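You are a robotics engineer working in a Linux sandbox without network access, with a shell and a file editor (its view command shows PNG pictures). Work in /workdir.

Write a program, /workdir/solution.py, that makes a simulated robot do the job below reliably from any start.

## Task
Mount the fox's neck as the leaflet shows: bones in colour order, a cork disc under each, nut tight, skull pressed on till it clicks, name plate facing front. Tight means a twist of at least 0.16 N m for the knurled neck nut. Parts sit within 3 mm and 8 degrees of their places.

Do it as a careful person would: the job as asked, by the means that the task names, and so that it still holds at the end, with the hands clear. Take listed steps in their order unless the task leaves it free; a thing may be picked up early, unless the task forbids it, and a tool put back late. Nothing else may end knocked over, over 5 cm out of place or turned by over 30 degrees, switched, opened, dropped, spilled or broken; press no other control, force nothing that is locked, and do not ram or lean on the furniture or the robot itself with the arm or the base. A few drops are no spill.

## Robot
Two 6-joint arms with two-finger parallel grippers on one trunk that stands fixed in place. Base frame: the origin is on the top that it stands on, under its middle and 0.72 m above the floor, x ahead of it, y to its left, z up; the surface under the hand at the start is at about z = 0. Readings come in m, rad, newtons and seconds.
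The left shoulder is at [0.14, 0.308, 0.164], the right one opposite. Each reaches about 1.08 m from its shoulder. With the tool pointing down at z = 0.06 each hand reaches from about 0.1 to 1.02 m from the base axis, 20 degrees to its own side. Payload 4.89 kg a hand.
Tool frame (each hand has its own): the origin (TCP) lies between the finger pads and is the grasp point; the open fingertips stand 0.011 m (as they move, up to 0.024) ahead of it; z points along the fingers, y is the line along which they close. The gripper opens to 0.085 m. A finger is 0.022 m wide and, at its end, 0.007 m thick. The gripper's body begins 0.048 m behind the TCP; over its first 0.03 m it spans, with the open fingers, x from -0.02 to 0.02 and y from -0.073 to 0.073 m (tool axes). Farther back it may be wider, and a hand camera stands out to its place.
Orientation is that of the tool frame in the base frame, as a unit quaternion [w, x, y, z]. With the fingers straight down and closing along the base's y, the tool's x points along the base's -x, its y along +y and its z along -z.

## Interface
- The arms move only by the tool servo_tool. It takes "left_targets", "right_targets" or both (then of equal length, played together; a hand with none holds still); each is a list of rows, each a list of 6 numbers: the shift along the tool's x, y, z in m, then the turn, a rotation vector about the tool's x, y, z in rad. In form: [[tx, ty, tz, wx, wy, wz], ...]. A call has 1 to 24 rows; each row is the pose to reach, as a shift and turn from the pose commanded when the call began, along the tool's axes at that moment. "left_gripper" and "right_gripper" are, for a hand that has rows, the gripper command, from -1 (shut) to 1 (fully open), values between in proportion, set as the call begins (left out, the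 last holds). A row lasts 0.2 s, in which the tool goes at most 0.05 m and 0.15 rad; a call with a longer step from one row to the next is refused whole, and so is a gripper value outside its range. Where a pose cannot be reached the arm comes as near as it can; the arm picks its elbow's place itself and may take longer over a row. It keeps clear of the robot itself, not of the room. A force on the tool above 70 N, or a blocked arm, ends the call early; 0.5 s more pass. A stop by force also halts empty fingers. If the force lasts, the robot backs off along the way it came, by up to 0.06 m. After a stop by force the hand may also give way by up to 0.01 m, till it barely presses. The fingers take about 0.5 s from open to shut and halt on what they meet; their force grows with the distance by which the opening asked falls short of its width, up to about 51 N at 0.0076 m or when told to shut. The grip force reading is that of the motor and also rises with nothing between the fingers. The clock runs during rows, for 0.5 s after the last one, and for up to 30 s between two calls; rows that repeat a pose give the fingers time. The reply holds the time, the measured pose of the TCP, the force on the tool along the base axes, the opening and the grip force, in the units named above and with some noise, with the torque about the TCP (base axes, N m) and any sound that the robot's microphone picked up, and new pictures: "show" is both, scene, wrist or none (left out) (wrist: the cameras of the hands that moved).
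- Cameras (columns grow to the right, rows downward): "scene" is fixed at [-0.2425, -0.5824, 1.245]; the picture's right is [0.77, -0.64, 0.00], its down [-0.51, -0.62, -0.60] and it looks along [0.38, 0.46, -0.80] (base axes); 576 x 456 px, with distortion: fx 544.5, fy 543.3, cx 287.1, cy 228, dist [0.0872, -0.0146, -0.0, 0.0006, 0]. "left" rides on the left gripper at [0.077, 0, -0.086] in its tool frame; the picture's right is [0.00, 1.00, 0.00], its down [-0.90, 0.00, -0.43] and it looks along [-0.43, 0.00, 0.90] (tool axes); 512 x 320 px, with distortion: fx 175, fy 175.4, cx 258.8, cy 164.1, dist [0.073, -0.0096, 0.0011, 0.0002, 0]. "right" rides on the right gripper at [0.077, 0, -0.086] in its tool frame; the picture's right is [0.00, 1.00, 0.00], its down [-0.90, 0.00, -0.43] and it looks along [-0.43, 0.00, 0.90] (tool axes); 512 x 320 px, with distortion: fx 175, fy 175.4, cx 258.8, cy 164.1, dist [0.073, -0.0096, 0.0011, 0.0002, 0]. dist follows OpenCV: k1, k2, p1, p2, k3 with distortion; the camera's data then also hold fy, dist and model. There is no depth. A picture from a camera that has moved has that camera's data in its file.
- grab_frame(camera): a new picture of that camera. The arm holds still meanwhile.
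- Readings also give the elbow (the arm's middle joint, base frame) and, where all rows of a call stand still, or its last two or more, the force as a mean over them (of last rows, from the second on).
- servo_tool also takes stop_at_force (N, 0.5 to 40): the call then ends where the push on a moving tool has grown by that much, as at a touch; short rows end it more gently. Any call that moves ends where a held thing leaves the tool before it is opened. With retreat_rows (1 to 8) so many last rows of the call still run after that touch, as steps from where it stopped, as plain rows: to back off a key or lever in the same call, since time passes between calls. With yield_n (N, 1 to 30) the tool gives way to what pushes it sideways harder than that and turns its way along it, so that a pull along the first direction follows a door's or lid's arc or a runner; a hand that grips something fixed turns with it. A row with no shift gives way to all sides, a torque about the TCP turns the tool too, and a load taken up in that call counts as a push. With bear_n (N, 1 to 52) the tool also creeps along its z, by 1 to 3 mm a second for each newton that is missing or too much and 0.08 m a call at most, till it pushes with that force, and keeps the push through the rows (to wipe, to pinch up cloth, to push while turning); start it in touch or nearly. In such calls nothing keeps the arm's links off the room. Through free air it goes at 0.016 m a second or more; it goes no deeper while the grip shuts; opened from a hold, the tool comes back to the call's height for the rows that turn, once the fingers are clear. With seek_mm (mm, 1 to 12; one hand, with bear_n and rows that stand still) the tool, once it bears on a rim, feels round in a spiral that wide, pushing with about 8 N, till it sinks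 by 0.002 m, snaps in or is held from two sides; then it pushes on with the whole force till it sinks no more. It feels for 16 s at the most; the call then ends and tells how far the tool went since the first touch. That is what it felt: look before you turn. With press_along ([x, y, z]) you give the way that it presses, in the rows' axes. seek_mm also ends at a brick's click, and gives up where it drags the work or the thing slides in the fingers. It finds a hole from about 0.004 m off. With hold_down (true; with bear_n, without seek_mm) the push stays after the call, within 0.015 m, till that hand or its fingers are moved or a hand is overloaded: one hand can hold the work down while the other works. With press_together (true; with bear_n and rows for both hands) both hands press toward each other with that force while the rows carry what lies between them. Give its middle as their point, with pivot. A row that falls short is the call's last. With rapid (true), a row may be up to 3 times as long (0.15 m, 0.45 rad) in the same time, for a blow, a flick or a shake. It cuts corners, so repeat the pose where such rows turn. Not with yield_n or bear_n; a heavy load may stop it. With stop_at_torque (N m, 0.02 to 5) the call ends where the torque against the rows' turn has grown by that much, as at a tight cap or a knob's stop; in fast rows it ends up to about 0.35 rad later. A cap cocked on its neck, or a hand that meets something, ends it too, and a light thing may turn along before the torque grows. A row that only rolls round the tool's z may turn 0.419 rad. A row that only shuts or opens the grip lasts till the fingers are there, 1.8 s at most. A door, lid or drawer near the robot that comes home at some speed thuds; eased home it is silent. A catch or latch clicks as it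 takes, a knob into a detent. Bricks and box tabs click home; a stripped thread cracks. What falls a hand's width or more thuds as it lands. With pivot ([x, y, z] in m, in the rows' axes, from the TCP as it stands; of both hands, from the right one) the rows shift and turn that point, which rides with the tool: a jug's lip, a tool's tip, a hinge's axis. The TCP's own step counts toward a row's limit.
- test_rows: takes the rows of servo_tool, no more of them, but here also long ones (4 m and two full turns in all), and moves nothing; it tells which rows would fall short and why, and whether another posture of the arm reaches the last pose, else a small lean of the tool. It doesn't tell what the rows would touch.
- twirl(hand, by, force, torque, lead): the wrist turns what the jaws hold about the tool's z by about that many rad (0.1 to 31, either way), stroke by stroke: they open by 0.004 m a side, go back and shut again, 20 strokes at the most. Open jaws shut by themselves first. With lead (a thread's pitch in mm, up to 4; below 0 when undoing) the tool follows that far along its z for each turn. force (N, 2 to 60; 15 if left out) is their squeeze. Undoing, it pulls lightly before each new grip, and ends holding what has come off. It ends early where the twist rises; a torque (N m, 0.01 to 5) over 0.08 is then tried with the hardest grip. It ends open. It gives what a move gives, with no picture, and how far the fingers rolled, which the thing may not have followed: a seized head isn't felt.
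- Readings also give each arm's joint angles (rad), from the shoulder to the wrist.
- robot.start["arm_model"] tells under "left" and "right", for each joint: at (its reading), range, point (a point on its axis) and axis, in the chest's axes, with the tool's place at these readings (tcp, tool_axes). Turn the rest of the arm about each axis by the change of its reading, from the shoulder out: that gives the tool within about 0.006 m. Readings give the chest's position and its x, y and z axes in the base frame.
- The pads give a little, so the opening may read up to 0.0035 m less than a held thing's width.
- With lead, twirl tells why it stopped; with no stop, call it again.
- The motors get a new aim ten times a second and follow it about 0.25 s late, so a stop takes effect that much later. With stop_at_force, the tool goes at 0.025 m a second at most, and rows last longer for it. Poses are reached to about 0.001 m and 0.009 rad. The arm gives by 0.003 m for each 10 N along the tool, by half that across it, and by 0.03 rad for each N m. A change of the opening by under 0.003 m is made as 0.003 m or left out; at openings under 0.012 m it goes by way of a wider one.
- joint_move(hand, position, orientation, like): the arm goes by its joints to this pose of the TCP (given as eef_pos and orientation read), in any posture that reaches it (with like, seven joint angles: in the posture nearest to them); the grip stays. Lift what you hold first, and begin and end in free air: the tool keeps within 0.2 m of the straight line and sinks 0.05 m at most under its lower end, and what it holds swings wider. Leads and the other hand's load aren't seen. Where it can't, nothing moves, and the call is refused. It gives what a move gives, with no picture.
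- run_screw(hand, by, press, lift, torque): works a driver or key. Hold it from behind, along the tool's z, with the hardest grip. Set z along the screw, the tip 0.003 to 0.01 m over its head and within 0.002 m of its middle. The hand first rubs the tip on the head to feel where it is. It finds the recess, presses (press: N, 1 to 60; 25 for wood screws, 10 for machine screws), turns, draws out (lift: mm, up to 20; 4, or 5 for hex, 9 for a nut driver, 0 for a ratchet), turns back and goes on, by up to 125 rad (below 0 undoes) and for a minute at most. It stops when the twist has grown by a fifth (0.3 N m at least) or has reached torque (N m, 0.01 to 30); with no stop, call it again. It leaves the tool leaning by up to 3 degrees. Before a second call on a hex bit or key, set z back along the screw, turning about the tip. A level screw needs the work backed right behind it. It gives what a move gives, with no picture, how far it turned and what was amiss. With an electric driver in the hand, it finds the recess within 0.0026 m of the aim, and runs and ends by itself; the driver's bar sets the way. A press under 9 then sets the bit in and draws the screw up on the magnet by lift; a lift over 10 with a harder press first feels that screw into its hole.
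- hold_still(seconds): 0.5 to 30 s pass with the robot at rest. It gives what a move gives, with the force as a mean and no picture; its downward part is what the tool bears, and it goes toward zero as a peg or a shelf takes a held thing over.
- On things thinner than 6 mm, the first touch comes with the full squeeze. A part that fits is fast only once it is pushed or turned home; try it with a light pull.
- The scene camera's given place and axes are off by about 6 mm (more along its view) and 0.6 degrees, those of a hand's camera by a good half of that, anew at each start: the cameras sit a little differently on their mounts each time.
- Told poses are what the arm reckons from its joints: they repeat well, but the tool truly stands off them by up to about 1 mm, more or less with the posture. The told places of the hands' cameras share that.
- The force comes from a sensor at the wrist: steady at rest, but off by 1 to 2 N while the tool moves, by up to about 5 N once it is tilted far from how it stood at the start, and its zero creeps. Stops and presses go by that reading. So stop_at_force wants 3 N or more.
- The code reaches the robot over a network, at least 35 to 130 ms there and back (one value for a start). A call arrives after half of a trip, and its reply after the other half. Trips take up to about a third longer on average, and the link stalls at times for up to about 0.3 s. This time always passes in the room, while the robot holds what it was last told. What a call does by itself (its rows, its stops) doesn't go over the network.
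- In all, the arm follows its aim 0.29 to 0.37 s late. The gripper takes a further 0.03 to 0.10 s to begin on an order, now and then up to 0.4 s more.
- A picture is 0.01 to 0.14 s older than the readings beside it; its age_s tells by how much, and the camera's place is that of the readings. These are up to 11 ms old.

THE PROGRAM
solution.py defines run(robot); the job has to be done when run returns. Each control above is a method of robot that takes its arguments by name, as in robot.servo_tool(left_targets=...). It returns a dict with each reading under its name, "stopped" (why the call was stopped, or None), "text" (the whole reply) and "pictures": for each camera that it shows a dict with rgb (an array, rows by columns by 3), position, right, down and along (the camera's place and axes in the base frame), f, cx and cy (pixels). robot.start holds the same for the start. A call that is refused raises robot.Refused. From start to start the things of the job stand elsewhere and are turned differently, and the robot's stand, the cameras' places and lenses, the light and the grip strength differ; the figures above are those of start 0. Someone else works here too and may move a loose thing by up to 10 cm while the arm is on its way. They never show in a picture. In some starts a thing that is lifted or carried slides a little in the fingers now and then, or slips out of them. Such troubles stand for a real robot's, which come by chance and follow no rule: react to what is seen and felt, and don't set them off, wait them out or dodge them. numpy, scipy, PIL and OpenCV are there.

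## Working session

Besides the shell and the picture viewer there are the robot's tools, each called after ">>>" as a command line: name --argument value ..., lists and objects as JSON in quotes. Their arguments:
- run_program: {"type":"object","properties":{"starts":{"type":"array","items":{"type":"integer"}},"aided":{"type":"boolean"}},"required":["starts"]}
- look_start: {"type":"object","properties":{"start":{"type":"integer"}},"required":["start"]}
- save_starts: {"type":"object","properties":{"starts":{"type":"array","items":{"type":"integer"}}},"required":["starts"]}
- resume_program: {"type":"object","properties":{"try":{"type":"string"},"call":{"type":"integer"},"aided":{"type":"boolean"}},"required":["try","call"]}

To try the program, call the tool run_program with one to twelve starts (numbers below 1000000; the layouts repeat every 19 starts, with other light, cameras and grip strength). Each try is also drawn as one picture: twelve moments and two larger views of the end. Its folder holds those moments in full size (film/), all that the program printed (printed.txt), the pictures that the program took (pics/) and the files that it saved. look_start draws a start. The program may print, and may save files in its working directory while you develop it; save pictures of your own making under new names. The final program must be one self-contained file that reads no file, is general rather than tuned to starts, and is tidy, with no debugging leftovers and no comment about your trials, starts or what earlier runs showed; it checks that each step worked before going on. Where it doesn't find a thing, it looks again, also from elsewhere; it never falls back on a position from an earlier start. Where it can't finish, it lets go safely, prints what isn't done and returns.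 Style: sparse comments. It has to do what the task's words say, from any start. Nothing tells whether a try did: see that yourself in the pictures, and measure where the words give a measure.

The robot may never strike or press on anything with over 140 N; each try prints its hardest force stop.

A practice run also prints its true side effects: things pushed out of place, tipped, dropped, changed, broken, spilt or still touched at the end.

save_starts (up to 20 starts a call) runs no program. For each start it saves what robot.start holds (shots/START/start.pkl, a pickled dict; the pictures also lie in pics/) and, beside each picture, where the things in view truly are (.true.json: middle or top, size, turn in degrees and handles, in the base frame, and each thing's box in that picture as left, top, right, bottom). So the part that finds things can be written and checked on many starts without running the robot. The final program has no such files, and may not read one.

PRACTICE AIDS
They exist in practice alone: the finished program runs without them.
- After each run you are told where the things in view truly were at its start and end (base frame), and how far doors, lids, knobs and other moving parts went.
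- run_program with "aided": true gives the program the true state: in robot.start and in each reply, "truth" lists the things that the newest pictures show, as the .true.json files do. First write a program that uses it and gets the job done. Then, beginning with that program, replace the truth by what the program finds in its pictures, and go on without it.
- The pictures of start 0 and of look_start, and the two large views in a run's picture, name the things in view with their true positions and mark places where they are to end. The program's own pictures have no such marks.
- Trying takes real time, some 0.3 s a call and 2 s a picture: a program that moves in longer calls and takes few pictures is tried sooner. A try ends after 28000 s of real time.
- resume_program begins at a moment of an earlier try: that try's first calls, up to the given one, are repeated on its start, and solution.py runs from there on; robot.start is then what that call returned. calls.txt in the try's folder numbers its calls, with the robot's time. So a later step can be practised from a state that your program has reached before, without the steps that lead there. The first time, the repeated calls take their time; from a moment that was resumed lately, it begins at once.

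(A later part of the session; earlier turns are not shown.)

>>> run_program --starts '[3,4,5,6,7,8,9,10,11,13,14,15]'

```text
start 3: the program ran to its end; ended at 372 s after 164 calls; force stops 0; side effects: none; picture: runs/016_start3/film.png
truly, at the start (base frame, m): slate plinth middle [0.29, 0.11, 0.126], turned -90.0 degrees; wooden collar middle [0.399, 0.375, 0.018], turned 3.0 degrees; cork disc middle [0.22, 0.275, 0.02], turned -90.0 degrees; purple neck bone middle [0.367, -0.401, 0.018], turned -90.0 degrees; cork disc middle [0.22, 0.335, 0.02], turned -90.0 degrees; blue neck bone middle [0.291, -0.308, 0.018], turned -90.0 degrees; cork disc middle [0.22, 0.395, 0.02], turned -90.0 degrees; teal neck bone middle [0.443, -0.305, 0.018], turned -90.0 degrees; cork disc middle [0.28, 0.275, 0.02], turned -90.0 degrees; green neck bone middle [0.215, -0.303, 0.018], turned -90.0 degrees; cork disc middle [0.28, 0.335, 0.02], turned -90.0 degrees; yellow neck bone middle [0.38, -0.296, 0.018], turned 76.0 degrees; cork disc middle [0.28, 0.395, 0.02], turned -90.0 degrees; orange neck bone middle [0.215, -0.389, 0.018], turned -90.0 degrees; cork disc middle [0.34, 0.275, 0.02], turned -90.0 degrees; cork disc middle [0.34, 0.335, 0.02], turned -90.0 degrees
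truly, at the end (base frame, m): slate plinth middle [0.29, 0.11, 0.126], turned -90.0 degrees; wooden collar middle [0.3, 0.08, 0.042], turned 11.0 degrees; cork disc middle [0.22, 0.275, 0.02], turned -90.0 degrees; purple neck bone middle [0.367, -0.401, 0.018], turned -90.0 degrees; cork disc middle [0.22, 0.335, 0.02], turned -90.0 degrees; blue neck bone middle [0.291, -0.308, 0.018], turned -90.0 degrees; cork disc middle [0.22, 0.395, 0.02], turned -90.0 degrees; teal neck bone middle [0.443, -0.305, 0.018], turned -90.0 degrees; cork disc middle [0.28, 0.275, 0.02], turned -90.0 degrees; green neck bone middle [0.215, -0.303, 0.018], turned -90.0 degrees; cork disc middle [0.28, 0.335, 0.02], turned -90.0 degrees; yellow neck bone middle [0.38, -0.296, 0.018], turned 76.0 degrees; cork disc middle [0.28, 0.395, 0.02], turned -90.0 degrees; orange neck bone middle [0.215, -0.389, 0.018], turned -90.0 degrees; cork disc middle [0.34, 0.275, 0.02], turned -90.0 degrees; red neck bone middle [0.215, -0.206, 0.018], turned -90.0 degrees
purple bone: the purple bone was not found
purple bone: the purple bone was not found
purple bone: the purple bone was not found
purple bone: the purple bone was not found
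Not done: purple bone, cork disc, blue bone, cork disc, teal bone, cork disc, green bone, cork disc, yellow bone, cork disc, orange bone, cork disc, red bone, cork disc, pink bone, nut, skull

start 4: the program ran to its end; ended at 1446 s after 573 calls; force stops 0; side effects: none; picture: runs/016_start4/film.png
truly, at the start (base frame, m): slate plinth middle [0.29, 0.11, 0.126], turned -90.0 degrees; wooden collar middle [0.366, 0.412, 0.018], turned -31.0 degrees; purple neck bone middle [0.395, -0.391, 0.018], turned 12.0 degrees; cork disc middle [0.22, 0.335, 0.02], turned -90.0 degrees; blue neck bone middle [0.291, -0.308, 0.018], turned -90.0 degrees; cork disc middle [0.22, 0.395, 0.02], turned -90.0 degrees; teal neck bone middle [0.443, -0.305, 0.018], turned -90.0 degrees; cork disc middle [0.28, 0.275, 0.02], turned -90.0 degrees; green neck bone middle [0.215, -0.303, 0.018], turned -90.0 degrees; cork disc middle [0.28, 0.335, 0.02], turned -90.0 degrees; yellow neck bone middle [0.365, -0.279, 0.018], turned 14.0 degrees; cork disc middle [0.28, 0.395, 0.02], turned -90.0 degrees; orange neck bone middle [0.215, -0.389, 0.018], turned -90.0 degrees; cork disc middle [0.34, 0.275, 0.02], turned -90.0 degrees; red neck bone middle [0.215, -0.206, 0.018], turned -90.0 degrees; cork disc middle [0.34, 0.335, 0.02], turned -90.0 degrees
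truly, at the end (base frame, m): slate plinth middle [0.285, 0.107, 0.126], turned -92.0 degrees; wooden collar middle [0.294, 0.077, 0.042], turned -18.0 degrees; cork disc middle [0.294, 0.077, 0.199], turned -56.0 degrees; purple neck bone middle [0.293, 0.055, 0.063], turned -92.0 degrees; cork disc middle [0.294, 0.077, 0.178], turned -60.0 degrees; blue neck bone middle [0.294, 0.059, 0.084], turned -92.0 degrees; cork disc middle [0.294, 0.077, 0.157], turned -57.0 degrees; teal neck bone middle [0.294, 0.062, 0.105], turned -92.0 degrees; cork disc middle [0.295, 0.077, 0.136], turned -42.0 degrees; green neck bone middle [0.294, 0.064, 0.126], turned -92.0 degrees; cork disc middle [0.294, 0.077, 0.115], turned -66.0 degrees; yellow neck bone middle [0.293, 0.065, 0.146], turned -92.0 degrees; cork disc middle [0.294, 0.076, 0.095], turned -57.0 degrees; orange neck bone middle [0.293, 0.066, 0.167], turned -92.0 degrees; cork disc middle [0.294, 0.077, 0.074], turned -42.0 degrees; red neck bone middle [0.294, 0.061, 0.188], turned -92.0 degrees
teal bone: the part slipped out of the fingers
orange bone: the orange bone did not sit in the fingers as it should
skull: the part slipped out of the fingers
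skull: the skull was not found
skull: the skull was not found
skull: the skull was not found
Not done: skull

start 5: the program ran to its end; ended at 1099 s after 443 calls; force stops 0; side effects: none; picture: runs/016_start5/film.png
truly, at the start (base frame, m): slate plinth middle [0.29, 0.11, 0.126], turned -90.0 degrees; wooden collar middle [0.43, 0.299, 0.018], turned -73.0 degrees; cork disc middle [0.22, 0.275, 0.02], turned -90.0 degrees; purple neck bone middle [0.372, -0.417, 0.018], turned -76.0 degrees; cork disc middle [0.22, 0.335, 0.02], turned -90.0 degrees; blue neck bone middle [0.291, -0.308, 0.018], turned -90.0 degrees; cork disc middle [0.22, 0.395, 0.02], turned -90.0 degrees; teal neck bone middle [0.443, -0.305, 0.018], turned -90.0 degrees; cork disc middle [0.28, 0.275, 0.02], turned -90.0 degrees; green neck bone middle [0.215, -0.303, 0.018], turned -90.0 degrees; cork disc middle [0.28, 0.335, 0.02], turned -90.0 degrees; yellow neck bone middle [0.385, -0.305, 0.018], turned 86.0 degrees; cork disc middle [0.28, 0.395, 0.02], turned -90.0 degrees; orange neck bone middle [0.215, -0.389, 0.018], turned -90.0 degrees; cork disc middle [0.34, 0.275, 0.02], turned -90.0 degrees; red neck bone middle [0.215, -0.206, 0.018], turned -90.0 degrees
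truly, at the end (base frame, m): slate plinth middle [0.29, 0.109, 0.126], turned -90.0 degrees; wooden collar middle [0.301, 0.079, 0.042], turned -83.0 degrees; cork disc middle [0.3, 0.079, 0.199], turned -54.0 degrees; purple neck bone middle [0.3, 0.056, 0.063], turned -91.0 degrees; cork disc middle [0.3, 0.079, 0.178], turned -54.0 degrees; blue neck bone middle [0.301, 0.061, 0.084], turned -90.0 degrees; cork disc middle [0.3, 0.079, 0.157], turned -54.0 degrees; teal neck bone middle [0.3, 0.064, 0.105], turned -90.0 degrees; cork disc middle [0.301, 0.079, 0.136], turned -54.0 degrees; green neck bone middle [0.301, 0.066, 0.126], turned -90.0 degrees; cork disc middle [0.301, 0.079, 0.115], turned -54.0 degrees; yellow neck bone middle [0.3, 0.067, 0.147], turned -90.0 degrees; cork disc middle [0.3, 0.079, 0.095], turned -53.0 degrees; orange neck bone middle [0.3, 0.068, 0.167], turned -90.0 degrees; cork disc middle [0.301, 0.079, 0.074], turned -55.0 degrees; red neck bone middle [0.3, 0.064, 0.188], turned -90.0 degrees

start 6: the program ran to its end; ended at 1125 s after 450 calls; force stops 0; side effects: none; picture: runs/016_start6/film.png
truly, at the start (base frame, m): slate plinth middle [0.29, 0.11, 0.126], turned -90.0 degrees; wooden collar middle [0.415, 0.084, 0.018], turned 4.0 degrees; cork disc middle [0.22, 0.275, 0.02], turned -90.0 degrees; purple neck bone middle [0.367, -0.401, 0.018], turned -90.0 degrees; cork disc middle [0.22, 0.335, 0.02], turned -90.0 degrees; blue neck bone middle [0.31, -0.293, 0.018], turned -93.0 degrees; cork disc middle [0.22, 0.395, 0.02], turned -90.0 degrees; teal neck bone middle [0.443, -0.305, 0.018], turned -90.0 degrees; cork disc middle [0.28, 0.275, 0.02], turned -90.0 degrees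; green neck bone middle [0.215, -0.303, 0.018], turned -90.0 degrees; cork disc middle [0.28, 0.335, 0.02], turned -90.0 degrees; yellow neck bone middle [0.367, -0.302, 0.018], turned -90.0 degrees; cork disc middle [0.28, 0.395, 0.02], turned -90.0 degrees; orange neck bone middle [0.215, -0.389, 0.018], turned -90.0 degrees; cork disc middle [0.34, 0.275, 0.02], turned -90.0 degrees; red neck bone middle [0.215, -0.206, 0.018], turned -90.0 degrees
truly, at the end (base frame, m): slate plinth middle [0.29, 0.11, 0.126], turned -90.0 degrees; wooden collar middle [0.301, 0.08, 0.042], turned 117.0 degrees; cork disc middle [0.3, 0.08, 0.199], turned -55.0 degrees; purple neck bone middle [0.3, 0.057, 0.063], turned -90.0 degrees; cork disc middle [0.3, 0.079, 0.178], turned -41.0 degrees; blue neck bone middle [0.3, 0.061, 0.084], turned -91.0 degrees; cork disc middle [0.3, 0.08, 0.157], turned -41.0 degrees; teal neck bone middle [0.301, 0.065, 0.105], turned -90.0 degrees; cork disc middle [0.301, 0.08, 0.136], turned -41.0 degrees; green neck bone middle [0.301, 0.067, 0.126], turned -90.0 degrees; cork disc middle [0.3, 0.079, 0.115], turned -54.0 degrees; yellow neck bone middle [0.301, 0.068, 0.147], turned -90.0 degrees; cork disc middle [0.3, 0.08, 0.095], turned -55.0 degrees; orange neck bone middle [0.301, 0.069, 0.167], turned -91.0 degrees; cork disc middle [0.3, 0.079, 0.074], turned -40.0 degrees; red neck bone middle [0.3, 0.064, 0.188], turned -89.0 degrees

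start 7: the program ran to its end; ended at 1094 s after 433 calls; force stops 0; side effects: none; picture: runs/016_start7/film.png
truly, at the start (base frame, m): slate plinth middle [0.29, 0.11, 0.126], turned -90.0 degrees; wooden collar middle [0.393, 0.328, 0.018], turned 103.0 degrees; cork disc middle [0.22, 0.275, 0.02], turned -90.0 degrees; purple neck bone middle [0.367, -0.401, 0.018], turned -90.0 degrees; cork disc middle [0.22, 0.335, 0.02], turned -90.0 degrees; blue neck bone middle [0.291, -0.308, 0.018], turned -90.0 degrees; cork disc middle [0.22, 0.395, 0.02], turned -90.0 degrees; teal neck bone middle [0.443, -0.305, 0.018], turned -90.0 degrees; cork disc middle [0.28, 0.275, 0.02], turned -90.0 degrees; green neck bone middle [0.215, -0.303, 0.018], turned -90.0 degrees; cork disc middle [0.28, 0.335, 0.02], turned -90.0 degrees; yellow neck bone middle [0.367, -0.302, 0.018], turned -90.0 degrees; cork disc middle [0.28, 0.395, 0.02], turned -90.0 degrees; orange neck bone middle [0.215, -0.389, 0.018], turned -90.0 degrees; cork disc middle [0.34, 0.275, 0.02], turned -90.0 degrees; cork disc middle [0.34, 0.335, 0.02], turned -90.0 degrees
truly, at the end (base frame, m): slate plinth middle [0.29, 0.11, 0.126], turned -90.0 degrees; wooden collar middle [0.301, 0.08, 0.042], turned 127.0 degrees; cork disc middle [0.301, 0.079, 0.199], turned -41.0 degrees; purple neck bone middle [0.3, 0.057, 0.063], turned -90.0 degrees; cork disc middle [0.3, 0.079, 0.178], turned -54.0 degrees; blue neck bone middle [0.301, 0.061, 0.084], turned -90.0 degrees; cork disc middle [0.3, 0.079, 0.157], turned -55.0 degrees; teal neck bone middle [0.3, 0.064, 0.105], turned -90.0 degrees; cork disc middle [0.301, 0.08, 0.136], turned -55.0 degrees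; green neck bone middle [0.3, 0.067, 0.126], turned -90.0 degrees; cork disc middle [0.3, 0.079, 0.115], turned -55.0 degrees; yellow neck bone middle [0.301, 0.067, 0.147], turned -90.0 degrees; cork disc middle [0.301, 0.08, 0.095], turned -55.0 degrees; orange neck bone middle [0.3, 0.068, 0.167], turned -90.0 degrees; cork disc middle [0.3, 0.08, 0.074], turned -54.0 degrees; red neck bone middle [0.3, 0.064, 0.188], turned -90.0 degrees

start 8: the program ran to its end; ended at 1127 s after 438 calls; force stops 0; side effects: none; picture: runs/016_start8/film.png
truly, at the start (base frame, m): slate plinth middle [0.29, 0.11, 0.126], turned -90.0 degrees; wooden collar middle [0.425, 0.326, 0.018], turned 5.0 degrees; purple neck bone middle [0.367, -0.401, 0.018], turned -90.0 degrees; blue neck bone middle [0.291, -0.308, 0.018], turned -90.0 degrees; teal neck bone middle [0.443, -0.305, 0.018], turned -90.0 degrees; green neck bone middle [0.215, -0.303, 0.018], turned -90.0 degrees; yellow neck bone middle [0.376, -0.292, 0.018], turned 135.0 degrees; cork disc middle [0.28, 0.395, 0.02], turned -90.0 degrees; orange neck bone middle [0.215, -0.389, 0.018], turned -90.0 degrees; cork disc middle [0.34, 0.275, 0.02], turned -90.0 degrees; red neck bone middle [0.215, -0.206, 0.018], turned -90.0 degrees; cork disc middle [0.34, 0.335, 0.02], turned -90.0 degrees; pink neck bone middle [0.291, -0.386, 0.018], turned -90.0 degrees; knurled neck nut middle [0.44, 0.0, 0.016], turned -90.0 degrees; vixen skull middle [0.43, 0.187, 0.035], turned -90.0 degrees; fox neck leaflet middle [0.595, 0.25, 0.133], turned -90.0 degrees
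truly, at the end (base frame, m): slate plinth middle [0.29, 0.11, 0.126], turned -90.0 degrees; wooden collar middle [0.301, 0.08, 0.042], turned 20.0 degrees; cork disc middle [0.301, 0.08, 0.199], turned -54.0 degrees; purple neck bone middle [0.301, 0.057, 0.063], turned -90.0 degrees; cork disc middle [0.3, 0.08, 0.178], turned -55.0 degrees; blue neck bone middle [0.301, 0.062, 0.084], turned -90.0 degrees; cork disc middle [0.3, 0.079, 0.157], turned -54.0 degrees; teal neck bone middle [0.3, 0.065, 0.105], turned -90.0 degrees; cork disc middle [0.301, 0.08, 0.136], turned -55.0 degrees; green neck bone middle [0.3, 0.067, 0.126], turned -90.0 degrees; cork disc middle [0.301, 0.08, 0.115], turned -55.0 degrees; yellow neck bone middle [0.301, 0.068, 0.147], turned -90.0 degrees; cork disc middle [0.301, 0.08, 0.095], turned -54.0 degrees; orange neck bone middle [0.301, 0.069, 0.167], turned -90.0 degrees; cork disc middle [0.301, 0.079, 0.074], turned -54.0 degrees; red neck bone middle [0.3, 0.065, 0.188], turned -90.0 degrees

start 9: the program ran to its end; ended at 266 s after 113 calls; force stops 0; side effects: none; picture: runs/016_start9/film.png
truly, at the start (base frame, m): slate plinth middle [0.29, 0.11, 0.126], turned -90.0 degrees; wooden collar middle [0.395, 0.298, 0.018], turned -26.0 degrees; cork disc middle [0.22, 0.275, 0.02], turned -90.0 degrees; purple neck bone middle [0.367, -0.401, 0.018], turned -90.0 degrees; cork disc middle [0.22, 0.335, 0.02], turned -90.0 degrees; blue neck bone middle [0.291, -0.308, 0.018], turned -90.0 degrees; cork disc middle [0.22, 0.395, 0.02], turned -90.0 degrees; teal neck bone middle [0.443, -0.305, 0.018], turned -90.0 degrees; cork disc middle [0.28, 0.275, 0.02], turned -90.0 degrees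; green neck bone middle [0.215, -0.303, 0.018], turned -90.0 degrees; cork disc middle [0.28, 0.335, 0.02], turned -90.0 degrees; yellow neck bone middle [0.367, -0.302, 0.018], turned -90.0 degrees; cork disc middle [0.28, 0.395, 0.02], turned -90.0 degrees; orange neck bone middle [0.215, -0.389, 0.018], turned -90.0 degrees; cork disc middle [0.34, 0.275, 0.02], turned -90.0 degrees; red neck bone middle [0.215, -0.206, 0.018], turned -90.0 degrees
truly, at the end (base frame, m): slate plinth middle [0.29, 0.11, 0.126], turned -90.0 degrees; wooden collar middle [0.3, 0.08, 0.042], turned -3.0 degrees; cork disc middle [0.22, 0.275, 0.02], turned -90.0 degrees; purple neck bone middle [0.367, -0.401, 0.018], turned -90.0 degrees; cork disc middle [0.22, 0.335, 0.02], turned -90.0 degrees; blue neck bone middle [0.291, -0.308, 0.018], turned -90.0 degrees; cork disc middle [0.22, 0.395, 0.02], turned -90.0 degrees; teal neck bone middle [0.443, -0.305, 0.018], turned -90.0 degrees; cork disc middle [0.28, 0.275, 0.02], turned -90.0 degrees; green neck bone middle [0.215, -0.303, 0.018], turned -90.0 degrees; cork disc middle [0.28, 0.335, 0.02], turned -90.0 degrees; yellow neck bone middle [0.367, -0.302, 0.018], turned -90.0 degrees; cork disc middle [0.28, 0.395, 0.02], turned -90.0 degrees; orange neck bone middle [0.215, -0.389, 0.018], turned -90.0 degrees; cork disc middle [0.34, 0.275, 0.02], turned -90.0 degrees; red neck bone middle [0.215, -0.206, 0.018], turned -90.0 degrees
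name plate: the part slipped out of the fingers
name plate: the name plate was not found
name plate: the name plate was not found
name plate: the name plate was not found
Not done: name plate, cork disc, purple bone, cork disc, blue bone, cork disc, teal bone, cork disc, green bone, cork disc, yellow bone, cork disc, orange bone, cork disc, red bone, cork disc, pink bone, nut, skull

start 10: the program ran to its end; ended at 1071 s after 450 calls; force stops 0; side effects: none; picture: runs/016_start10/film.png
truly, at the start (base frame, m): slate plinth middle [0.29, 0.11, 0.126], turned -90.0 degrees; wooden collar middle [0.372, 0.423, 0.018], turned 65.0 degrees; cork disc middle [0.22, 0.275, 0.02], turned -90.0 degrees; purple neck bone middle [0.367, -0.401, 0.018], turned -90.0 degrees; cork disc middle [0.22, 0.335, 0.02], turned -90.0 degrees; blue neck bone middle [0.291, -0.308, 0.018], turned -90.0 degrees; cork disc middle [0.22, 0.395, 0.02], turned -90.0 degrees; teal neck bone middle [0.443, -0.305, 0.018], turned -90.0 degrees; cork disc middle [0.28, 0.275, 0.02], turned -90.0 degrees; green neck bone middle [0.215, -0.303, 0.018], turned -90.0 degrees; cork disc middle [0.28, 0.335, 0.02], turned -90.0 degrees; yellow neck bone middle [0.367, -0.302, 0.018], turned -90.0 degrees; cork disc middle [0.28, 0.395, 0.02], turned -90.0 degrees; orange neck bone middle [0.215, -0.389, 0.018], turned -90.0 degrees; cork disc middle [0.34, 0.275, 0.02], turned -90.0 degrees; red neck bone middle [0.215, -0.206, 0.018], turned -90.0 degrees
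truly, at the end (base frame, m): slate plinth middle [0.29, 0.11, 0.126], turned -90.0 degrees; wooden collar middle [0.301, 0.08, 0.042], turned 93.0 degrees; cork disc middle [0.3, 0.08, 0.199], turned -54.0 degrees; purple neck bone middle [0.3, 0.057, 0.063], turned -90.0 degrees; cork disc middle [0.301, 0.079, 0.178], turned -55.0 degrees; blue neck bone middle [0.301, 0.061, 0.084], turned -89.0 degrees; cork disc middle [0.301, 0.079, 0.157], turned -54.0 degrees; teal neck bone middle [0.301, 0.064, 0.105], turned -89.0 degrees; cork disc middle [0.301, 0.08, 0.136], turned -40.0 degrees; green neck bone middle [0.301, 0.066, 0.126], turned -90.0 degrees; cork disc middle [0.3, 0.08, 0.115], turned -54.0 degrees; yellow neck bone middle [0.301, 0.067, 0.147], turned -90.0 degrees; cork disc middle [0.301, 0.08, 0.095], turned -40.0 degrees; orange neck bone middle [0.301, 0.068, 0.167], turned -90.0 degrees; cork disc middle [0.301, 0.08, 0.074], turned -54.0 degrees; red neck bone middle [0.301, 0.064, 0.188], turned -90.0 degrees

start 11: the program ran to its end; ended at 1118 s after 449 calls; force stops 0; side effects: none; picture: runs/016_start11/film.png
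truly, at the start (base frame, m): slate plinth middle [0.29, 0.11, 0.126], turned -90.0 degrees; wooden collar middle [0.397, 0.334, 0.018], turned 73.0 degrees; cork disc middle [0.22, 0.275, 0.02], turned -90.0 degrees; purple neck bone middle [0.367, -0.401, 0.018], turned -90.0 degrees; cork disc middle [0.22, 0.335, 0.02], turned -90.0 degrees; blue neck bone middle [0.291, -0.308, 0.018], turned -90.0 degrees; cork disc middle [0.22, 0.395, 0.02], turned -90.0 degrees; teal neck bone middle [0.46, -0.314, 0.018], turned -70.0 degrees; cork disc middle [0.28, 0.275, 0.02], turned -90.0 degrees; cork disc middle [0.28, 0.335, 0.02], turned -90.0 degrees; yellow neck bone middle [0.357, -0.307, 0.018], turned 157.0 degrees; cork disc middle [0.28, 0.395, 0.02], turned -90.0 degrees; cork disc middle [0.34, 0.275, 0.02], turned -90.0 degrees; cork disc middle [0.34, 0.335, 0.02], turned -90.0 degrees; pink neck bone middle [0.291, -0.386, 0.018], turned -90.0 degrees; knurled neck nut middle [0.44, 0.0, 0.016], turned -90.0 degrees
truly, at the end (base frame, m): slate plinth middle [0.29, 0.109, 0.126], turned -90.0 degrees; wooden collar middle [0.3, 0.079, 0.042], turned 95.0 degrees; cork disc middle [0.3, 0.079, 0.199], turned -54.0 degrees; purple neck bone middle [0.301, 0.057, 0.063], turned -90.0 degrees; cork disc middle [0.3, 0.079, 0.178], turned 51.0 degrees; blue neck bone middle [0.3, 0.061, 0.084], turned -89.0 degrees; cork disc middle [0.3, 0.079, 0.157], turned 35.0 degrees; teal neck bone middle [0.3, 0.064, 0.105], turned -90.0 degrees; cork disc middle [0.301, 0.079, 0.136], turned -54.0 degrees; green neck bone middle [0.301, 0.066, 0.126], turned -89.0 degrees; cork disc middle [0.3, 0.08, 0.115], turned -54.0 degrees; yellow neck bone middle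 [0.301, 0.067, 0.147], turned -90.0 degrees; cork disc middle [0.3, 0.079, 0.095], turned -109.0 degrees; orange neck bone middle [0.3, 0.068, 0.167], turned -90.0 degrees; cork disc middle [0.3, 0.079, 0.074], turned -54.0 degrees; red neck bone middle [0.3, 0.064, 0.188], turned -90.0 degrees

start 13: the program ran to its end; ended at 1146 s after 463 calls; force stops 0; side effects: none; picture: runs/016_start13/film.png
truly, at the start (base frame, m): slate plinth middle [0.29, 0.11, 0.126], turned -90.0 degrees; wooden collar middle [0.333, 0.4, 0.018], turned -108.0 degrees; cork disc middle [0.22, 0.275, 0.02], turned -90.0 degrees; purple neck bone middle [0.367, -0.401, 0.018], turned -90.0 degrees; cork disc middle [0.22, 0.335, 0.02], turned -90.0 degrees; blue neck bone middle [0.291, -0.308, 0.018], turned -90.0 degrees; cork disc middle [0.22, 0.395, 0.02], turned -90.0 degrees; teal neck bone middle [0.443, -0.305, 0.018], turned -90.0 degrees; cork disc middle [0.28, 0.275, 0.02], turned -90.0 degrees; green neck bone middle [0.215, -0.303, 0.018], turned -90.0 degrees; cork disc middle [0.28, 0.335, 0.02], turned -90.0 degrees; yellow neck bone middle [0.373, -0.312, 0.018], turned -10.0 degrees; cork disc middle [0.28, 0.395, 0.02], turned -90.0 degrees; orange neck bone middle [0.215, -0.389, 0.018], turned -90.0 degrees; cork disc middle [0.34, 0.275, 0.02], turned -90.0 degrees; red neck bone middle [0.215, -0.206, 0.018], turned -90.0 degrees
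truly, at the end (base frame, m): slate plinth middle [0.29, 0.11, 0.126], turned -90.0 degrees; wooden collar middle [0.301, 0.079, 0.042], turned -86.0 degrees; cork disc middle [0.3, 0.08, 0.199], turned -55.0 degrees; purple neck bone middle [0.3, 0.057, 0.063], turned -91.0 degrees; cork disc middle [0.3, 0.079, 0.178], turned -55.0 degrees; blue neck bone middle [0.301, 0.061, 0.084], turned -90.0 degrees; cork disc middle [0.3, 0.079, 0.157], turned -55.0 degrees; teal neck bone middle [0.301, 0.064, 0.105], turned -90.0 degrees; cork disc middle [0.301, 0.08, 0.136], turned -55.0 degrees; green neck bone middle [0.301, 0.067, 0.126], turned -90.0 degrees; cork disc middle [0.301, 0.08, 0.115], turned -54.0 degrees; yellow neck bone middle [0.3, 0.068, 0.147], turned -90.0 degrees; cork disc middle [0.301, 0.079, 0.095], turned -55.0 degrees; orange neck bone middle [0.3, 0.069, 0.167], turned -90.0 degrees; cork disc middle [0.3, 0.08, 0.074], turned -54.0 degrees; red neck bone middle [0.3, 0.064, 0.188], turned -90.0 degrees

start 14: the program ran to its end; ended at 1130 s after 459 calls; force stops 0; side effects: none; picture: runs/016_start14/film.png
truly, at the start (base frame, m): slate plinth middle [0.29, 0.11, 0.126], turned -90.0 degrees; wooden collar middle [0.366, 0.418, 0.018], turned 175.0 degrees; cork disc middle [0.22, 0.275, 0.02], turned -90.0 degrees; purple neck bone middle [0.367, -0.401, 0.018], turned -90.0 degrees; blue neck bone middle [0.291, -0.308, 0.018], turned -90.0 degrees; teal neck bone middle [0.468, -0.294, 0.018], turned 53.0 degrees; cork disc middle [0.28, 0.275, 0.02], turned -90.0 degrees; green neck bone middle [0.215, -0.303, 0.018], turned -90.0 degrees; cork disc middle [0.28, 0.335, 0.02], turned -90.0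 degrees; yellow neck bone middle [0.363, -0.298, 0.018], turned 107.0 degrees; cork disc middle [0.28, 0.395, 0.02], turned -90.0 degrees; orange neck bone middle [0.215, -0.389, 0.018], turned -90.0 degrees; cork disc middle [0.34, 0.275, 0.02], turned -90.0 degrees; red neck bone middle [0.215, -0.206, 0.018], turned -90.0 degrees; cork disc middle [0.34, 0.335, 0.02], turned -90.0 degrees; pink neck bone middle [0.291, -0.386, 0.018], turned -90.0 degrees
truly, at the end (base frame, m): slate plinth middle [0.29, 0.11, 0.126], turned -90.0 degrees; wooden collar middle [0.3, 0.08, 0.042], turned -160.0 degrees; cork disc middle [0.3, 0.079, 0.199], turned -39.0 degrees; purple neck bone middle [0.3, 0.057, 0.063], turned -90.0 degrees; cork disc middle [0.3, 0.079, 0.178], turned -40.0 degrees; blue neck bone middle [0.301, 0.062, 0.084], turned -90.0 degrees; cork disc middle [0.299, 0.08, 0.157], turned -41.0 degrees; teal neck bone middle [0.3, 0.065, 0.105], turned -90.0 degrees; cork disc middle [0.3, 0.08, 0.136], turned -38.0 degrees; green neck bone middle [0.301, 0.067, 0.126], turned -90.0 degrees; cork disc middle [0.301, 0.08, 0.115], turned 37.0 degrees; yellow neck bone middle [0.3, 0.068, 0.147], turned -91.0 degrees; cork disc middle [0.301, 0.08, 0.095], turned -42.0 degrees; orange neck bone middle [0.3, 0.069, 0.167], turned -90.0 degrees; cork disc middle [0.301, 0.08, 0.074], turned -40.0 degrees; red neck bone middle [0.3, 0.064, 0.188], turned -90.0 degrees
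nut: the part slipped out of the fingers

start 15: the program ran to its end; ended at 1143 s after 459 calls; force stops 0; side effects: none; picture: runs/016_start15/film.png
truly, at the start (base frame, m): slate plinth middle [0.29, 0.11, 0.126], turned -90.0 degrees; wooden collar middle [0.424, 0.323, 0.018], turned -112.0 degrees; cork disc middle [0.22, 0.275, 0.02], turned -90.0 degrees; purple neck bone middle [0.367, -0.401, 0.018], turned -90.0 degrees; blue neck bone middle [0.291, -0.308, 0.018], turned -90.0 degrees; teal neck bone middle [0.443, -0.305, 0.018], turned -90.0 degrees; cork disc middle [0.28, 0.275, 0.02], turned -90.0 degrees; green neck bone middle [0.215, -0.303, 0.018], turned -90.0 degrees; cork disc middle [0.28, 0.335, 0.02], turned -90.0 degrees; yellow neck bone middle [0.37, -0.29, 0.018], turned 165.0 degrees; cork disc middle [0.28, 0.395, 0.02], turned -90.0 degrees; orange neck bone middle [0.215, -0.389, 0.018], turned -90.0 degrees; cork disc middle [0.34, 0.275, 0.02], turned -90.0 degrees; red neck bone middle [0.21, -0.182, 0.018], turned -179.0 degrees; cork disc middle [0.34, 0.335, 0.02], turned -90.0 degrees; pink neck bone middle [0.291, -0.386, 0.018], turned -90.0 degrees
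truly, at the end (base frame, m): slate plinth middle [0.29, 0.109, 0.126], turned -90.0 degrees; wooden collar middle [0.301, 0.079, 0.042], turned -95.0 degrees; cork disc middle [0.3, 0.079, 0.199], turned -38.0 degrees; purple neck bone middle [0.3, 0.056, 0.063], turned -90.0 degrees; cork disc middle [0.301, 0.079, 0.178], turned -54.0 degrees; blue neck bone middle [0.301, 0.061, 0.084], turned -90.0 degrees; cork disc middle [0.3, 0.079, 0.157], turned -55.0 degrees; teal neck bone middle [0.3, 0.064, 0.105], turned -91.0 degrees; cork disc middle [0.301, 0.079, 0.136], turned -55.0 degrees; green neck bone middle [0.3, 0.066, 0.126], turned -91.0 degrees; cork disc middle [0.301, 0.08, 0.115], turned -55.0 degrees; yellow neck bone middle [0.301, 0.067, 0.147], turned -90.0 degrees; cork disc middle [0.3, 0.079, 0.095], turned -54.0 degrees; orange neck bone middle [0.301, 0.068, 0.167], turned -90.0 degrees; cork disc middle [0.3, 0.079, 0.074], turned -54.0 degrees; red neck bone middle [0.3, 0.064, 0.188], turned -90.0 degrees
```

```bash
cd /workdir && ls && wc -l src/*.py && ls runs | tail -20 && cat lg.sh && cat build.sh
```

```text
body.py
build.sh
crop.py
dev.py
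dev2.py
dev3.py
fing.py
geo.py
geofit.py
kin.py
layouts.py
lg.sh
lib0.py
lib1.py
lib2.py
lib3.py
mock.py
pics
refcal.pkl
refcal.py
refcal2.pkl
runs
shots
show.py
skullfit.py
solution.py
src
start0
sub.py
t.py
t2.py
t3.py
t4.py
v
   77 src/a_base.py
   21 src/a_debug.py
  158 src/b_parts.py
  151 src/c_view.py
  207 src/d_sight.py
  134 src/e_linkage.py
  170 src/f_arm.py
  105 src/g_scene.py
  411 src/h_job.py
 1434 total
012_start4
012_start6
012_start7
012_start9
013_start1
014_start1
015_start1
015_start2
016_start10
016_start11
016_start13
016_start14
016_start15
016_start3
016_start4
016_start5
016_start6
016_start7
016_start8
016_start9
#!/bin/bash
# lg.sh run from to
sed -e 's/ (\(left\|right\) hand): the force on the tool changed by as much as was asked; the commanded pose now lies on the row.s line, as far along as the tool got//' -e 's/hardest press of base, trunk or arm so far: [0-9]* N//' -e 's/stops so far: [0-9]*//' runs/$1/log.txt | awk -v a="STEP $2 " -v b="STEP $3 " 'index($0,a)==1{f=1} index($0,b)==1{f=0} f' | cut -c1-${4:-260}
#!/bin/bash
cd /workdir
if [ "$1" = final ]; then cat src/*.py | grep -v '#dbg' > solution.py; else cat src/*.py > solution.py; fi
python3 -c "import ast;ast.parse(open('solution.py').read())" && wc -l solution.py
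```

```bash
cd /workdir && cat src/a_base.py src/a_debug.py src/b_parts.py
```

```text
"""Mounts the fox's neck: collar, name plate, eight discs and bones, nut, skull."""
import itertools

import cv2
import numpy as np
from scipy.spatial.transform import Rotation

MM = 0.001
UP = np.array([0.0, 0.0, 1.0])


class Trouble(Exception):
    """A step did not work out; it may be tried again."""


def rot(v):
    return cv2.Rodrigues(np.array(v, float))[0]


def rotvec(R):
    v = np.array([R[2, 1] - R[1, 2], R[0, 2] - R[2, 0], R[1, 0] - R[0, 1]]) / 2
    if np.trace(R) < -0.9:
        return cv2.Rodrigues(np.ascontiguousarray(R))[0].ravel()
    return v / np.sinc(np.arctan2(norm(v), (np.trace(R) - 1) / 2) / np.pi)


def norm(v):
    return np.linalg.norm(v, axis=-1)


def wrap(a):
    return (a + np.pi) % (2 * np.pi) - np.pi


def pose(p=(0, 0, 0), R=np.eye(3)):
    T = np.eye(4)
    T[:3, :3], T[:3, 3] = R, p
    return T


def flat(x, y, z, yaw=0.0):
    return pose((x, y, z), rot((0, 0, yaw)))


def inv(T):
    return pose(-T[:3, :3].T @ T[:3, 3], T[:3, :3].T)


def put(T, points):
    return np.asarray(points, float) @ T[:3, :3].T + T[:3, 3]


def moved(T, shift):
    return pose(shift) @ T


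def nudged(T, d, about=np.zeros(3)):
    """T shifted by d[:3] and turned by d[3:] about a point, all in its own axes."""
    return T @ pose(about + d[:3], rot(d[3:6])) @ pose(-about)


def blend(A, B, share):
    return pose(A[:3, 3] + share * (B[:3, 3] - A[:3, 3]),
                A[:3, :3] @ rot(share * rotvec(A[:3, :3].T @ B[:3, :3])))


def gap(A, B):
    """Distance and angle between two poses."""
    return norm(A[:3, 3] - B[:3, 3]), norm(rotvec(A[:3, :3].T @ B[:3, :3]))


def yaw_of(T):
    return np.arctan2(T[1, 0], T[0, 0])


def lean_of(T):
    return np.arccos(np.clip(T[2, 2], -1, 1))
import pickle, time  #dbg
np.set_printoptions(precision=1, suppress=True, linewidth=200)  #dbg
LOG = []  #dbg
def note(*a):  #dbg
    with open('log.txt', 'a') as f: print(*a, file=f)  #dbg
def keep_view(arm, picture):  #dbg
    LOG.append(0); last = {k: v for k, v in arm.cell.reply.items() if k not in ('pictures', 'arm_model')}  #dbg
    state = dict(mount=arm.mount, colour=arm.board_colour, part=arm.part and arm.part.name, in_hand=arm.in_hand, plinth=arm.plinth)  #dbg
    pickle.dump(dict(pic=picture, hand=arm.side, last=last, truth=None, **state), open('v%03d.pkl' % len(LOG), 'wb'))  #dbg
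    note('   view v%03d' % len(LOG))  #dbg
def trace(arm, poses, options):  #dbg
    o = arm.cell.reply; T = arm.pose  #dbg
    extra = [l[:230] for l in o['text'].split('\n') if not l.startswith(('left', 'right', 'chest', 'time_s'))]  #dbg
    opt = {k: v for k, v in options.items() if 'targets' not in k and 'gripper' not in k}  #dbg
    note('%6.1f' % o['time_s'], arm.side[0], len(poses), 'P' if arm.part else 'T', (arm.part_pose if arm.part else T)[:3, 3] * 1e3, 'e', (T[:3, 3] - poses[-1][:3, 3]) * 1e3 if poses else '', 'F', arm.force, 'w %.1f' % (arm.reading('gripper_width') * 1e3), *opt.values(), *extra)  #dbg
def side_look(job):  #dbg
    try: job.left.travel(job.scene.plinth @ flat(*ROD_FOOT, 0.7) @ camera_at((0.13, 0, 0.215), 0, 1.0), OPEN); job.left.look()  #dbg
    except Trouble as e: note('side look', e)  #dbg
def keep_state(job, number):  #dbg
    pack = lambda things: [(t.part.name, t.T) for t in things]; s = job.scene  #dbg
    pickle.dump(dict(board=s.board, plinth=s.plinth, loose=pack(s.loose), stands=pack(s.stands), mounted=pack(s.mounted), time=job.reply['time_s'], arms=[dict(mount=a.mount, board_colour=a.board_colour, plinth=a.plinth, aim=a.aim, opening=a.opening) for a in job.arms]), open('state%02d.pkl' % number, 'wb'))  #dbg


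# Shapes of the things, as unions of convex solids.

def ring(radius, z, count=24):
    a = np.arange(count) * 2 * np.pi / count
    return np.c_[radius * np.cos(a), radius * np.sin(a), np.full(count, z)]


def drum(*sections):
    return np.concatenate([ring(radius, z) for radius, z in sections])


def oblong(x, y, z, centre=(0, 0)):
    return np.array([[x, y, z], [-x, y, z], [-x, -y, z], [x, -y, z]]) + [*centre, 0]


def block(x, y, z0, z1, centre=(0, 0)):
    return np.r_[oblong(x, y, z0, centre), oblong(x, y, z1, centre)]


def egg(centre, radii, turn=0.0):
    ball = drum(*[(np.cos(a), np.sin(a)) for a in np.radians(range(-90, 91, 30))])[::2]
    return (ball * radii) @ rot((0, 0, turn)).T + centre


def tubes(path, radius):
    return [np.r_[egg(a, radius), egg(b, radius)] for a, b in zip(path, path[1:])]


def mirrored(solids):
    return solids + [solid * [1, -1, 1] for solid in solids]


class Part:
    """A kind of thing. Its sizes are given in mm, from the lower end of its hole.

    grip is the point between the pads, low the height of the fingers' lowest point, and period
    the turn after which it looks the same (0 if it is round).
    """

    def __init__(self, name, solids, hue, saturation, width=0, grip=(0, 0, 0), low=1.2, period=2 * np.pi, hole=0):
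        self.name, self.hue, self.saturation, self.period = name, np.radians(hue), saturation, period
        self.solids = [solid * MM for solid in solids]
        self.width, self.grip, self.low, self.hole = width * MM, np.array(grip) * MM, low * MM, hole * MM
        self.points = np.concatenate(self.solids)
        self.height = self.points[:, 2].max()
        self.radius = norm(self.points[:, :2]).max()

    def likeness(self, view):
        """How much each pixel looks like this thing, up to 1."""
        hue = np.clip(2 - np.abs(wrap(view.hue - self.hue)) / (0.12 if 0.2 < self.hue < 1 else 0.2), 0, 1)
        strong = np.clip((view.saturation / self.saturation - 0.37) / 0.28, 0, 1)
        return hue * strong * np.clip((view.rgb.max(2) / view.level - 0.2) / 0.15, 0, 1)

    def contrast(self, view):
        """An image that is high on this thing and falls off evenly across its outline."""
        c = chroma(view.rgb) * np.exp(-1j * self.hue)
        return np.maximum(c.real - np.abs(c.imag), 0).astype(np.float32)

    def colour_fit(self, rgb):
        hue = wrap(np.angle(chroma(rgb)) - self.hue) / (0.19 if 0.2 < self.hue < 1 else 0.3)
        saturation = np.log((1.001 - rgb.min() / rgb.max()) / self.saturation) / 0.38
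        return 1 / (1 + hue ** 4 + saturation ** 4)


class Pale(Part):
    def likeness(self, view):
        return np.clip(np.log(self.contrast(view) / view.level + 0.01) / 0.55, -0.6, 1.5)

    def contrast(self, view):
        return view.rgb.min(2)

    def colour_fit(self, rgb):
        return 1 / (1 + ((1 - rgb.min() / rgb.max()) / 0.3) ** 4)


class Dark(Part):
    def likeness(self, view):
        return np.clip((0.6 - view.rgb.max(2) / view.level) / 0.35, 0, 1)

    def contrast(self, view):
        return -view.rgb.max(2)

    def colour_fit(self, rgb):
        return float(rgb.min() > 0.8 * rgb.max() or rgb[0] > rgb[1] > rgb[2])


class Slate(Part):
    def likeness(self, view):
        return np.clip(view.saturation * np.cos(view.hue - self.hue) / self.saturation, -0.3, 1.5)

    def contrast(self, view):
        return -view.rgb[..., 0]

    def colour_fit(self, rgb):
        return float(rgb[2] > rgb[0])


def chroma(rgb):
    """A colour as a complex number whose angle is its hue."""
    return rgb @ (np.array([2, -1, -1]) / 6 ** 0.5 + np.array([0, 1j, -1j]) / 2 ** 0.5)


def bone(colour, hue, saturation, length, width, wing=(4.3, 9.0, 3.7), sweep=0.11):
    body = drum((9.6, 0), (10.4, 1.1), (10.4, 15.9), (9.6, 17))
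    spine = egg(((length + 5.5) / 2, 0, 8.5), ((length - 26.5) / 2, 2.1, 4.6))
    side = [egg((-1.2, width / 2 - 0.3 - wing[1], 8.5), wing, sweep), egg((12.7, 8.35, 8.5), (3.5, 2.6, 6.5))]
    side += tubes([(4, 8, 8.5), (12, 8.3, 8.5), (17.3, 5.2, 8.5), (20.1, 0, 8.5)], 2.2)
    return Part(colour + ' bone', [body, spine] + mirrored(side), hue, saturation, width, (-2, 0, 8.5), hole=7.8)


def skull_solids():
    cuts = [ring(1, 0, 16)[:, [2, 0, 1]] * (0, y, z) + (x, 0, middle)
            for x, y, middle, z in [(30.8, 15.7, 29.3, 12.8), (66.5, 10.4, 26, 11.5), (110.1, 6.4, 20.2, 4)]]
    arch = [(12.8, 21.7, 22.3), (24.3, 34.2, 23.8), (38.6, 34.4, 23.2), (54.3, 27.6, 23.1), (65.2, 12.5, 22.8)]
    return [egg((10.6, 0, 28.9), (26.6, 21.6, 16.6)), np.r_[cuts[0], cuts[1]], np.r_[cuts[1], cuts[2]]
            ] + mirrored(tubes(arch, 2.5))


BONES = [bone('purple', -94, 0.52, 66, 38), bone('blue', -132, 0.65, 57, 42), bone('teal', -176, 0.6, 51, 44),
         bone('green', 122, 0.46, 47, 44), bone('yellow', 51, 0.66, 45, 42), bone('orange', 23, 0.69, 43, 40),
         bone('red', 1, 0.6, 52, 36), bone('pink', -29, 0.4, 36, 56, (7.1, 11.5, 3.7), 0.16)]
COLLAR = Part('collar', [drum((20, 0), (20, 8), (12, 18))], 22, 0.46, 40, (0, 0, 5), period=0, hole=10.5)
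DISC = Part('cork disc', [drum((12, 0), (12, 4))], 31, 0.4, 24, (0, 0, 2), low=-3.5, period=0, hole=11)
NUT = Part('nut', [drum((13, 5), (13, 13)), drum((6, 0), (6, 5))], 41, 0.58, 26, (0, 0, 9), low=2.4, period=0, hole=6)
PLATE = Dark('name plate', [block(28, 2.5, 9, 29)], 0, 0, 5, (12, 0, 22), low=15.6, period=np.pi)
WHOLE_PLATE = Dark('name plate', [block(28, 2.5, 0, 29)], 0, 0, 5, (12, 0, 22), period=np.pi)
HOLDER = Part('holder', [block(35.5, 10.7, -5, 8.2, (0.8, -0.3))], 31, 0.4)
SKULL = Pale('skull', skull_solids(), 0, 0, 42, (1, 0, 29), low=17.6)
PLINTH = Slate('plinth', [block(60, 100, -24, 0)], -138, 0.15, period=np.pi)

BOARD_HALF = np.array([0.16, 0.45])
BOARD_TOP = 0.009
PLINTH_HEIGHT = 0.024
# What a thing waits on: how high it holds the thing above the board, and its shape.
STANDS = {DISC: (0.009, [block(0.009, 0.009, -0.009, 0), block(0.004, 0.004, 0, 0.012)]),
          PLATE: (0.005, HOLDER.solids), SKULL: (0.003, [block(0.042, 0.02, -0.003, 0.012, (0.06, 0))])}
# On the plinth, from the middle of its top; its front is toward -x.
ROD_FOOT = np.array([0.010, -0.030, 0.0])
ROD_LENGTH = 0.209
SQUARE_LENGTH = 0.1815
SLOT_FLOOR = np.array([-0.044, 0.0, -0.009])
SLOT_FRAME = oblong(0.0075, 0.0345, 0, SLOT_FLOOR[:2])
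SLOT_MOUTH = oblong(0.0029, 0.02875, 0, SLOT_FLOOR[:2])


def fingertip(width):
    """How far the fingertips stand ahead of the TCP at an opening."""
    return np.sqrt(0.0575 ** 2 - (width / 2 - 0.0056) ** 2) - 0.033


def hand_solids(width):
    end, y = fingertip(width), width / 2
    return [block(0.02, 0.04, -0.08, -0.055)] + mirrored([
        block(0.0105, 0.0035, end - 0.0375, end - 0.0005, (0, y + 0.0035)),
        np.r_[oblong(0.0075, 0.006, end - 0.006, (0, y + 0.008)), oblong(0.01, 0.008, end - 0.036, (0, y + 0.01))],
        np.r_[oblong(0.016, 0.016, end - 0.042, (0, y + 0.019)), oblong(0.018, 0.025, -0.085, (0, 0.034))]])
```

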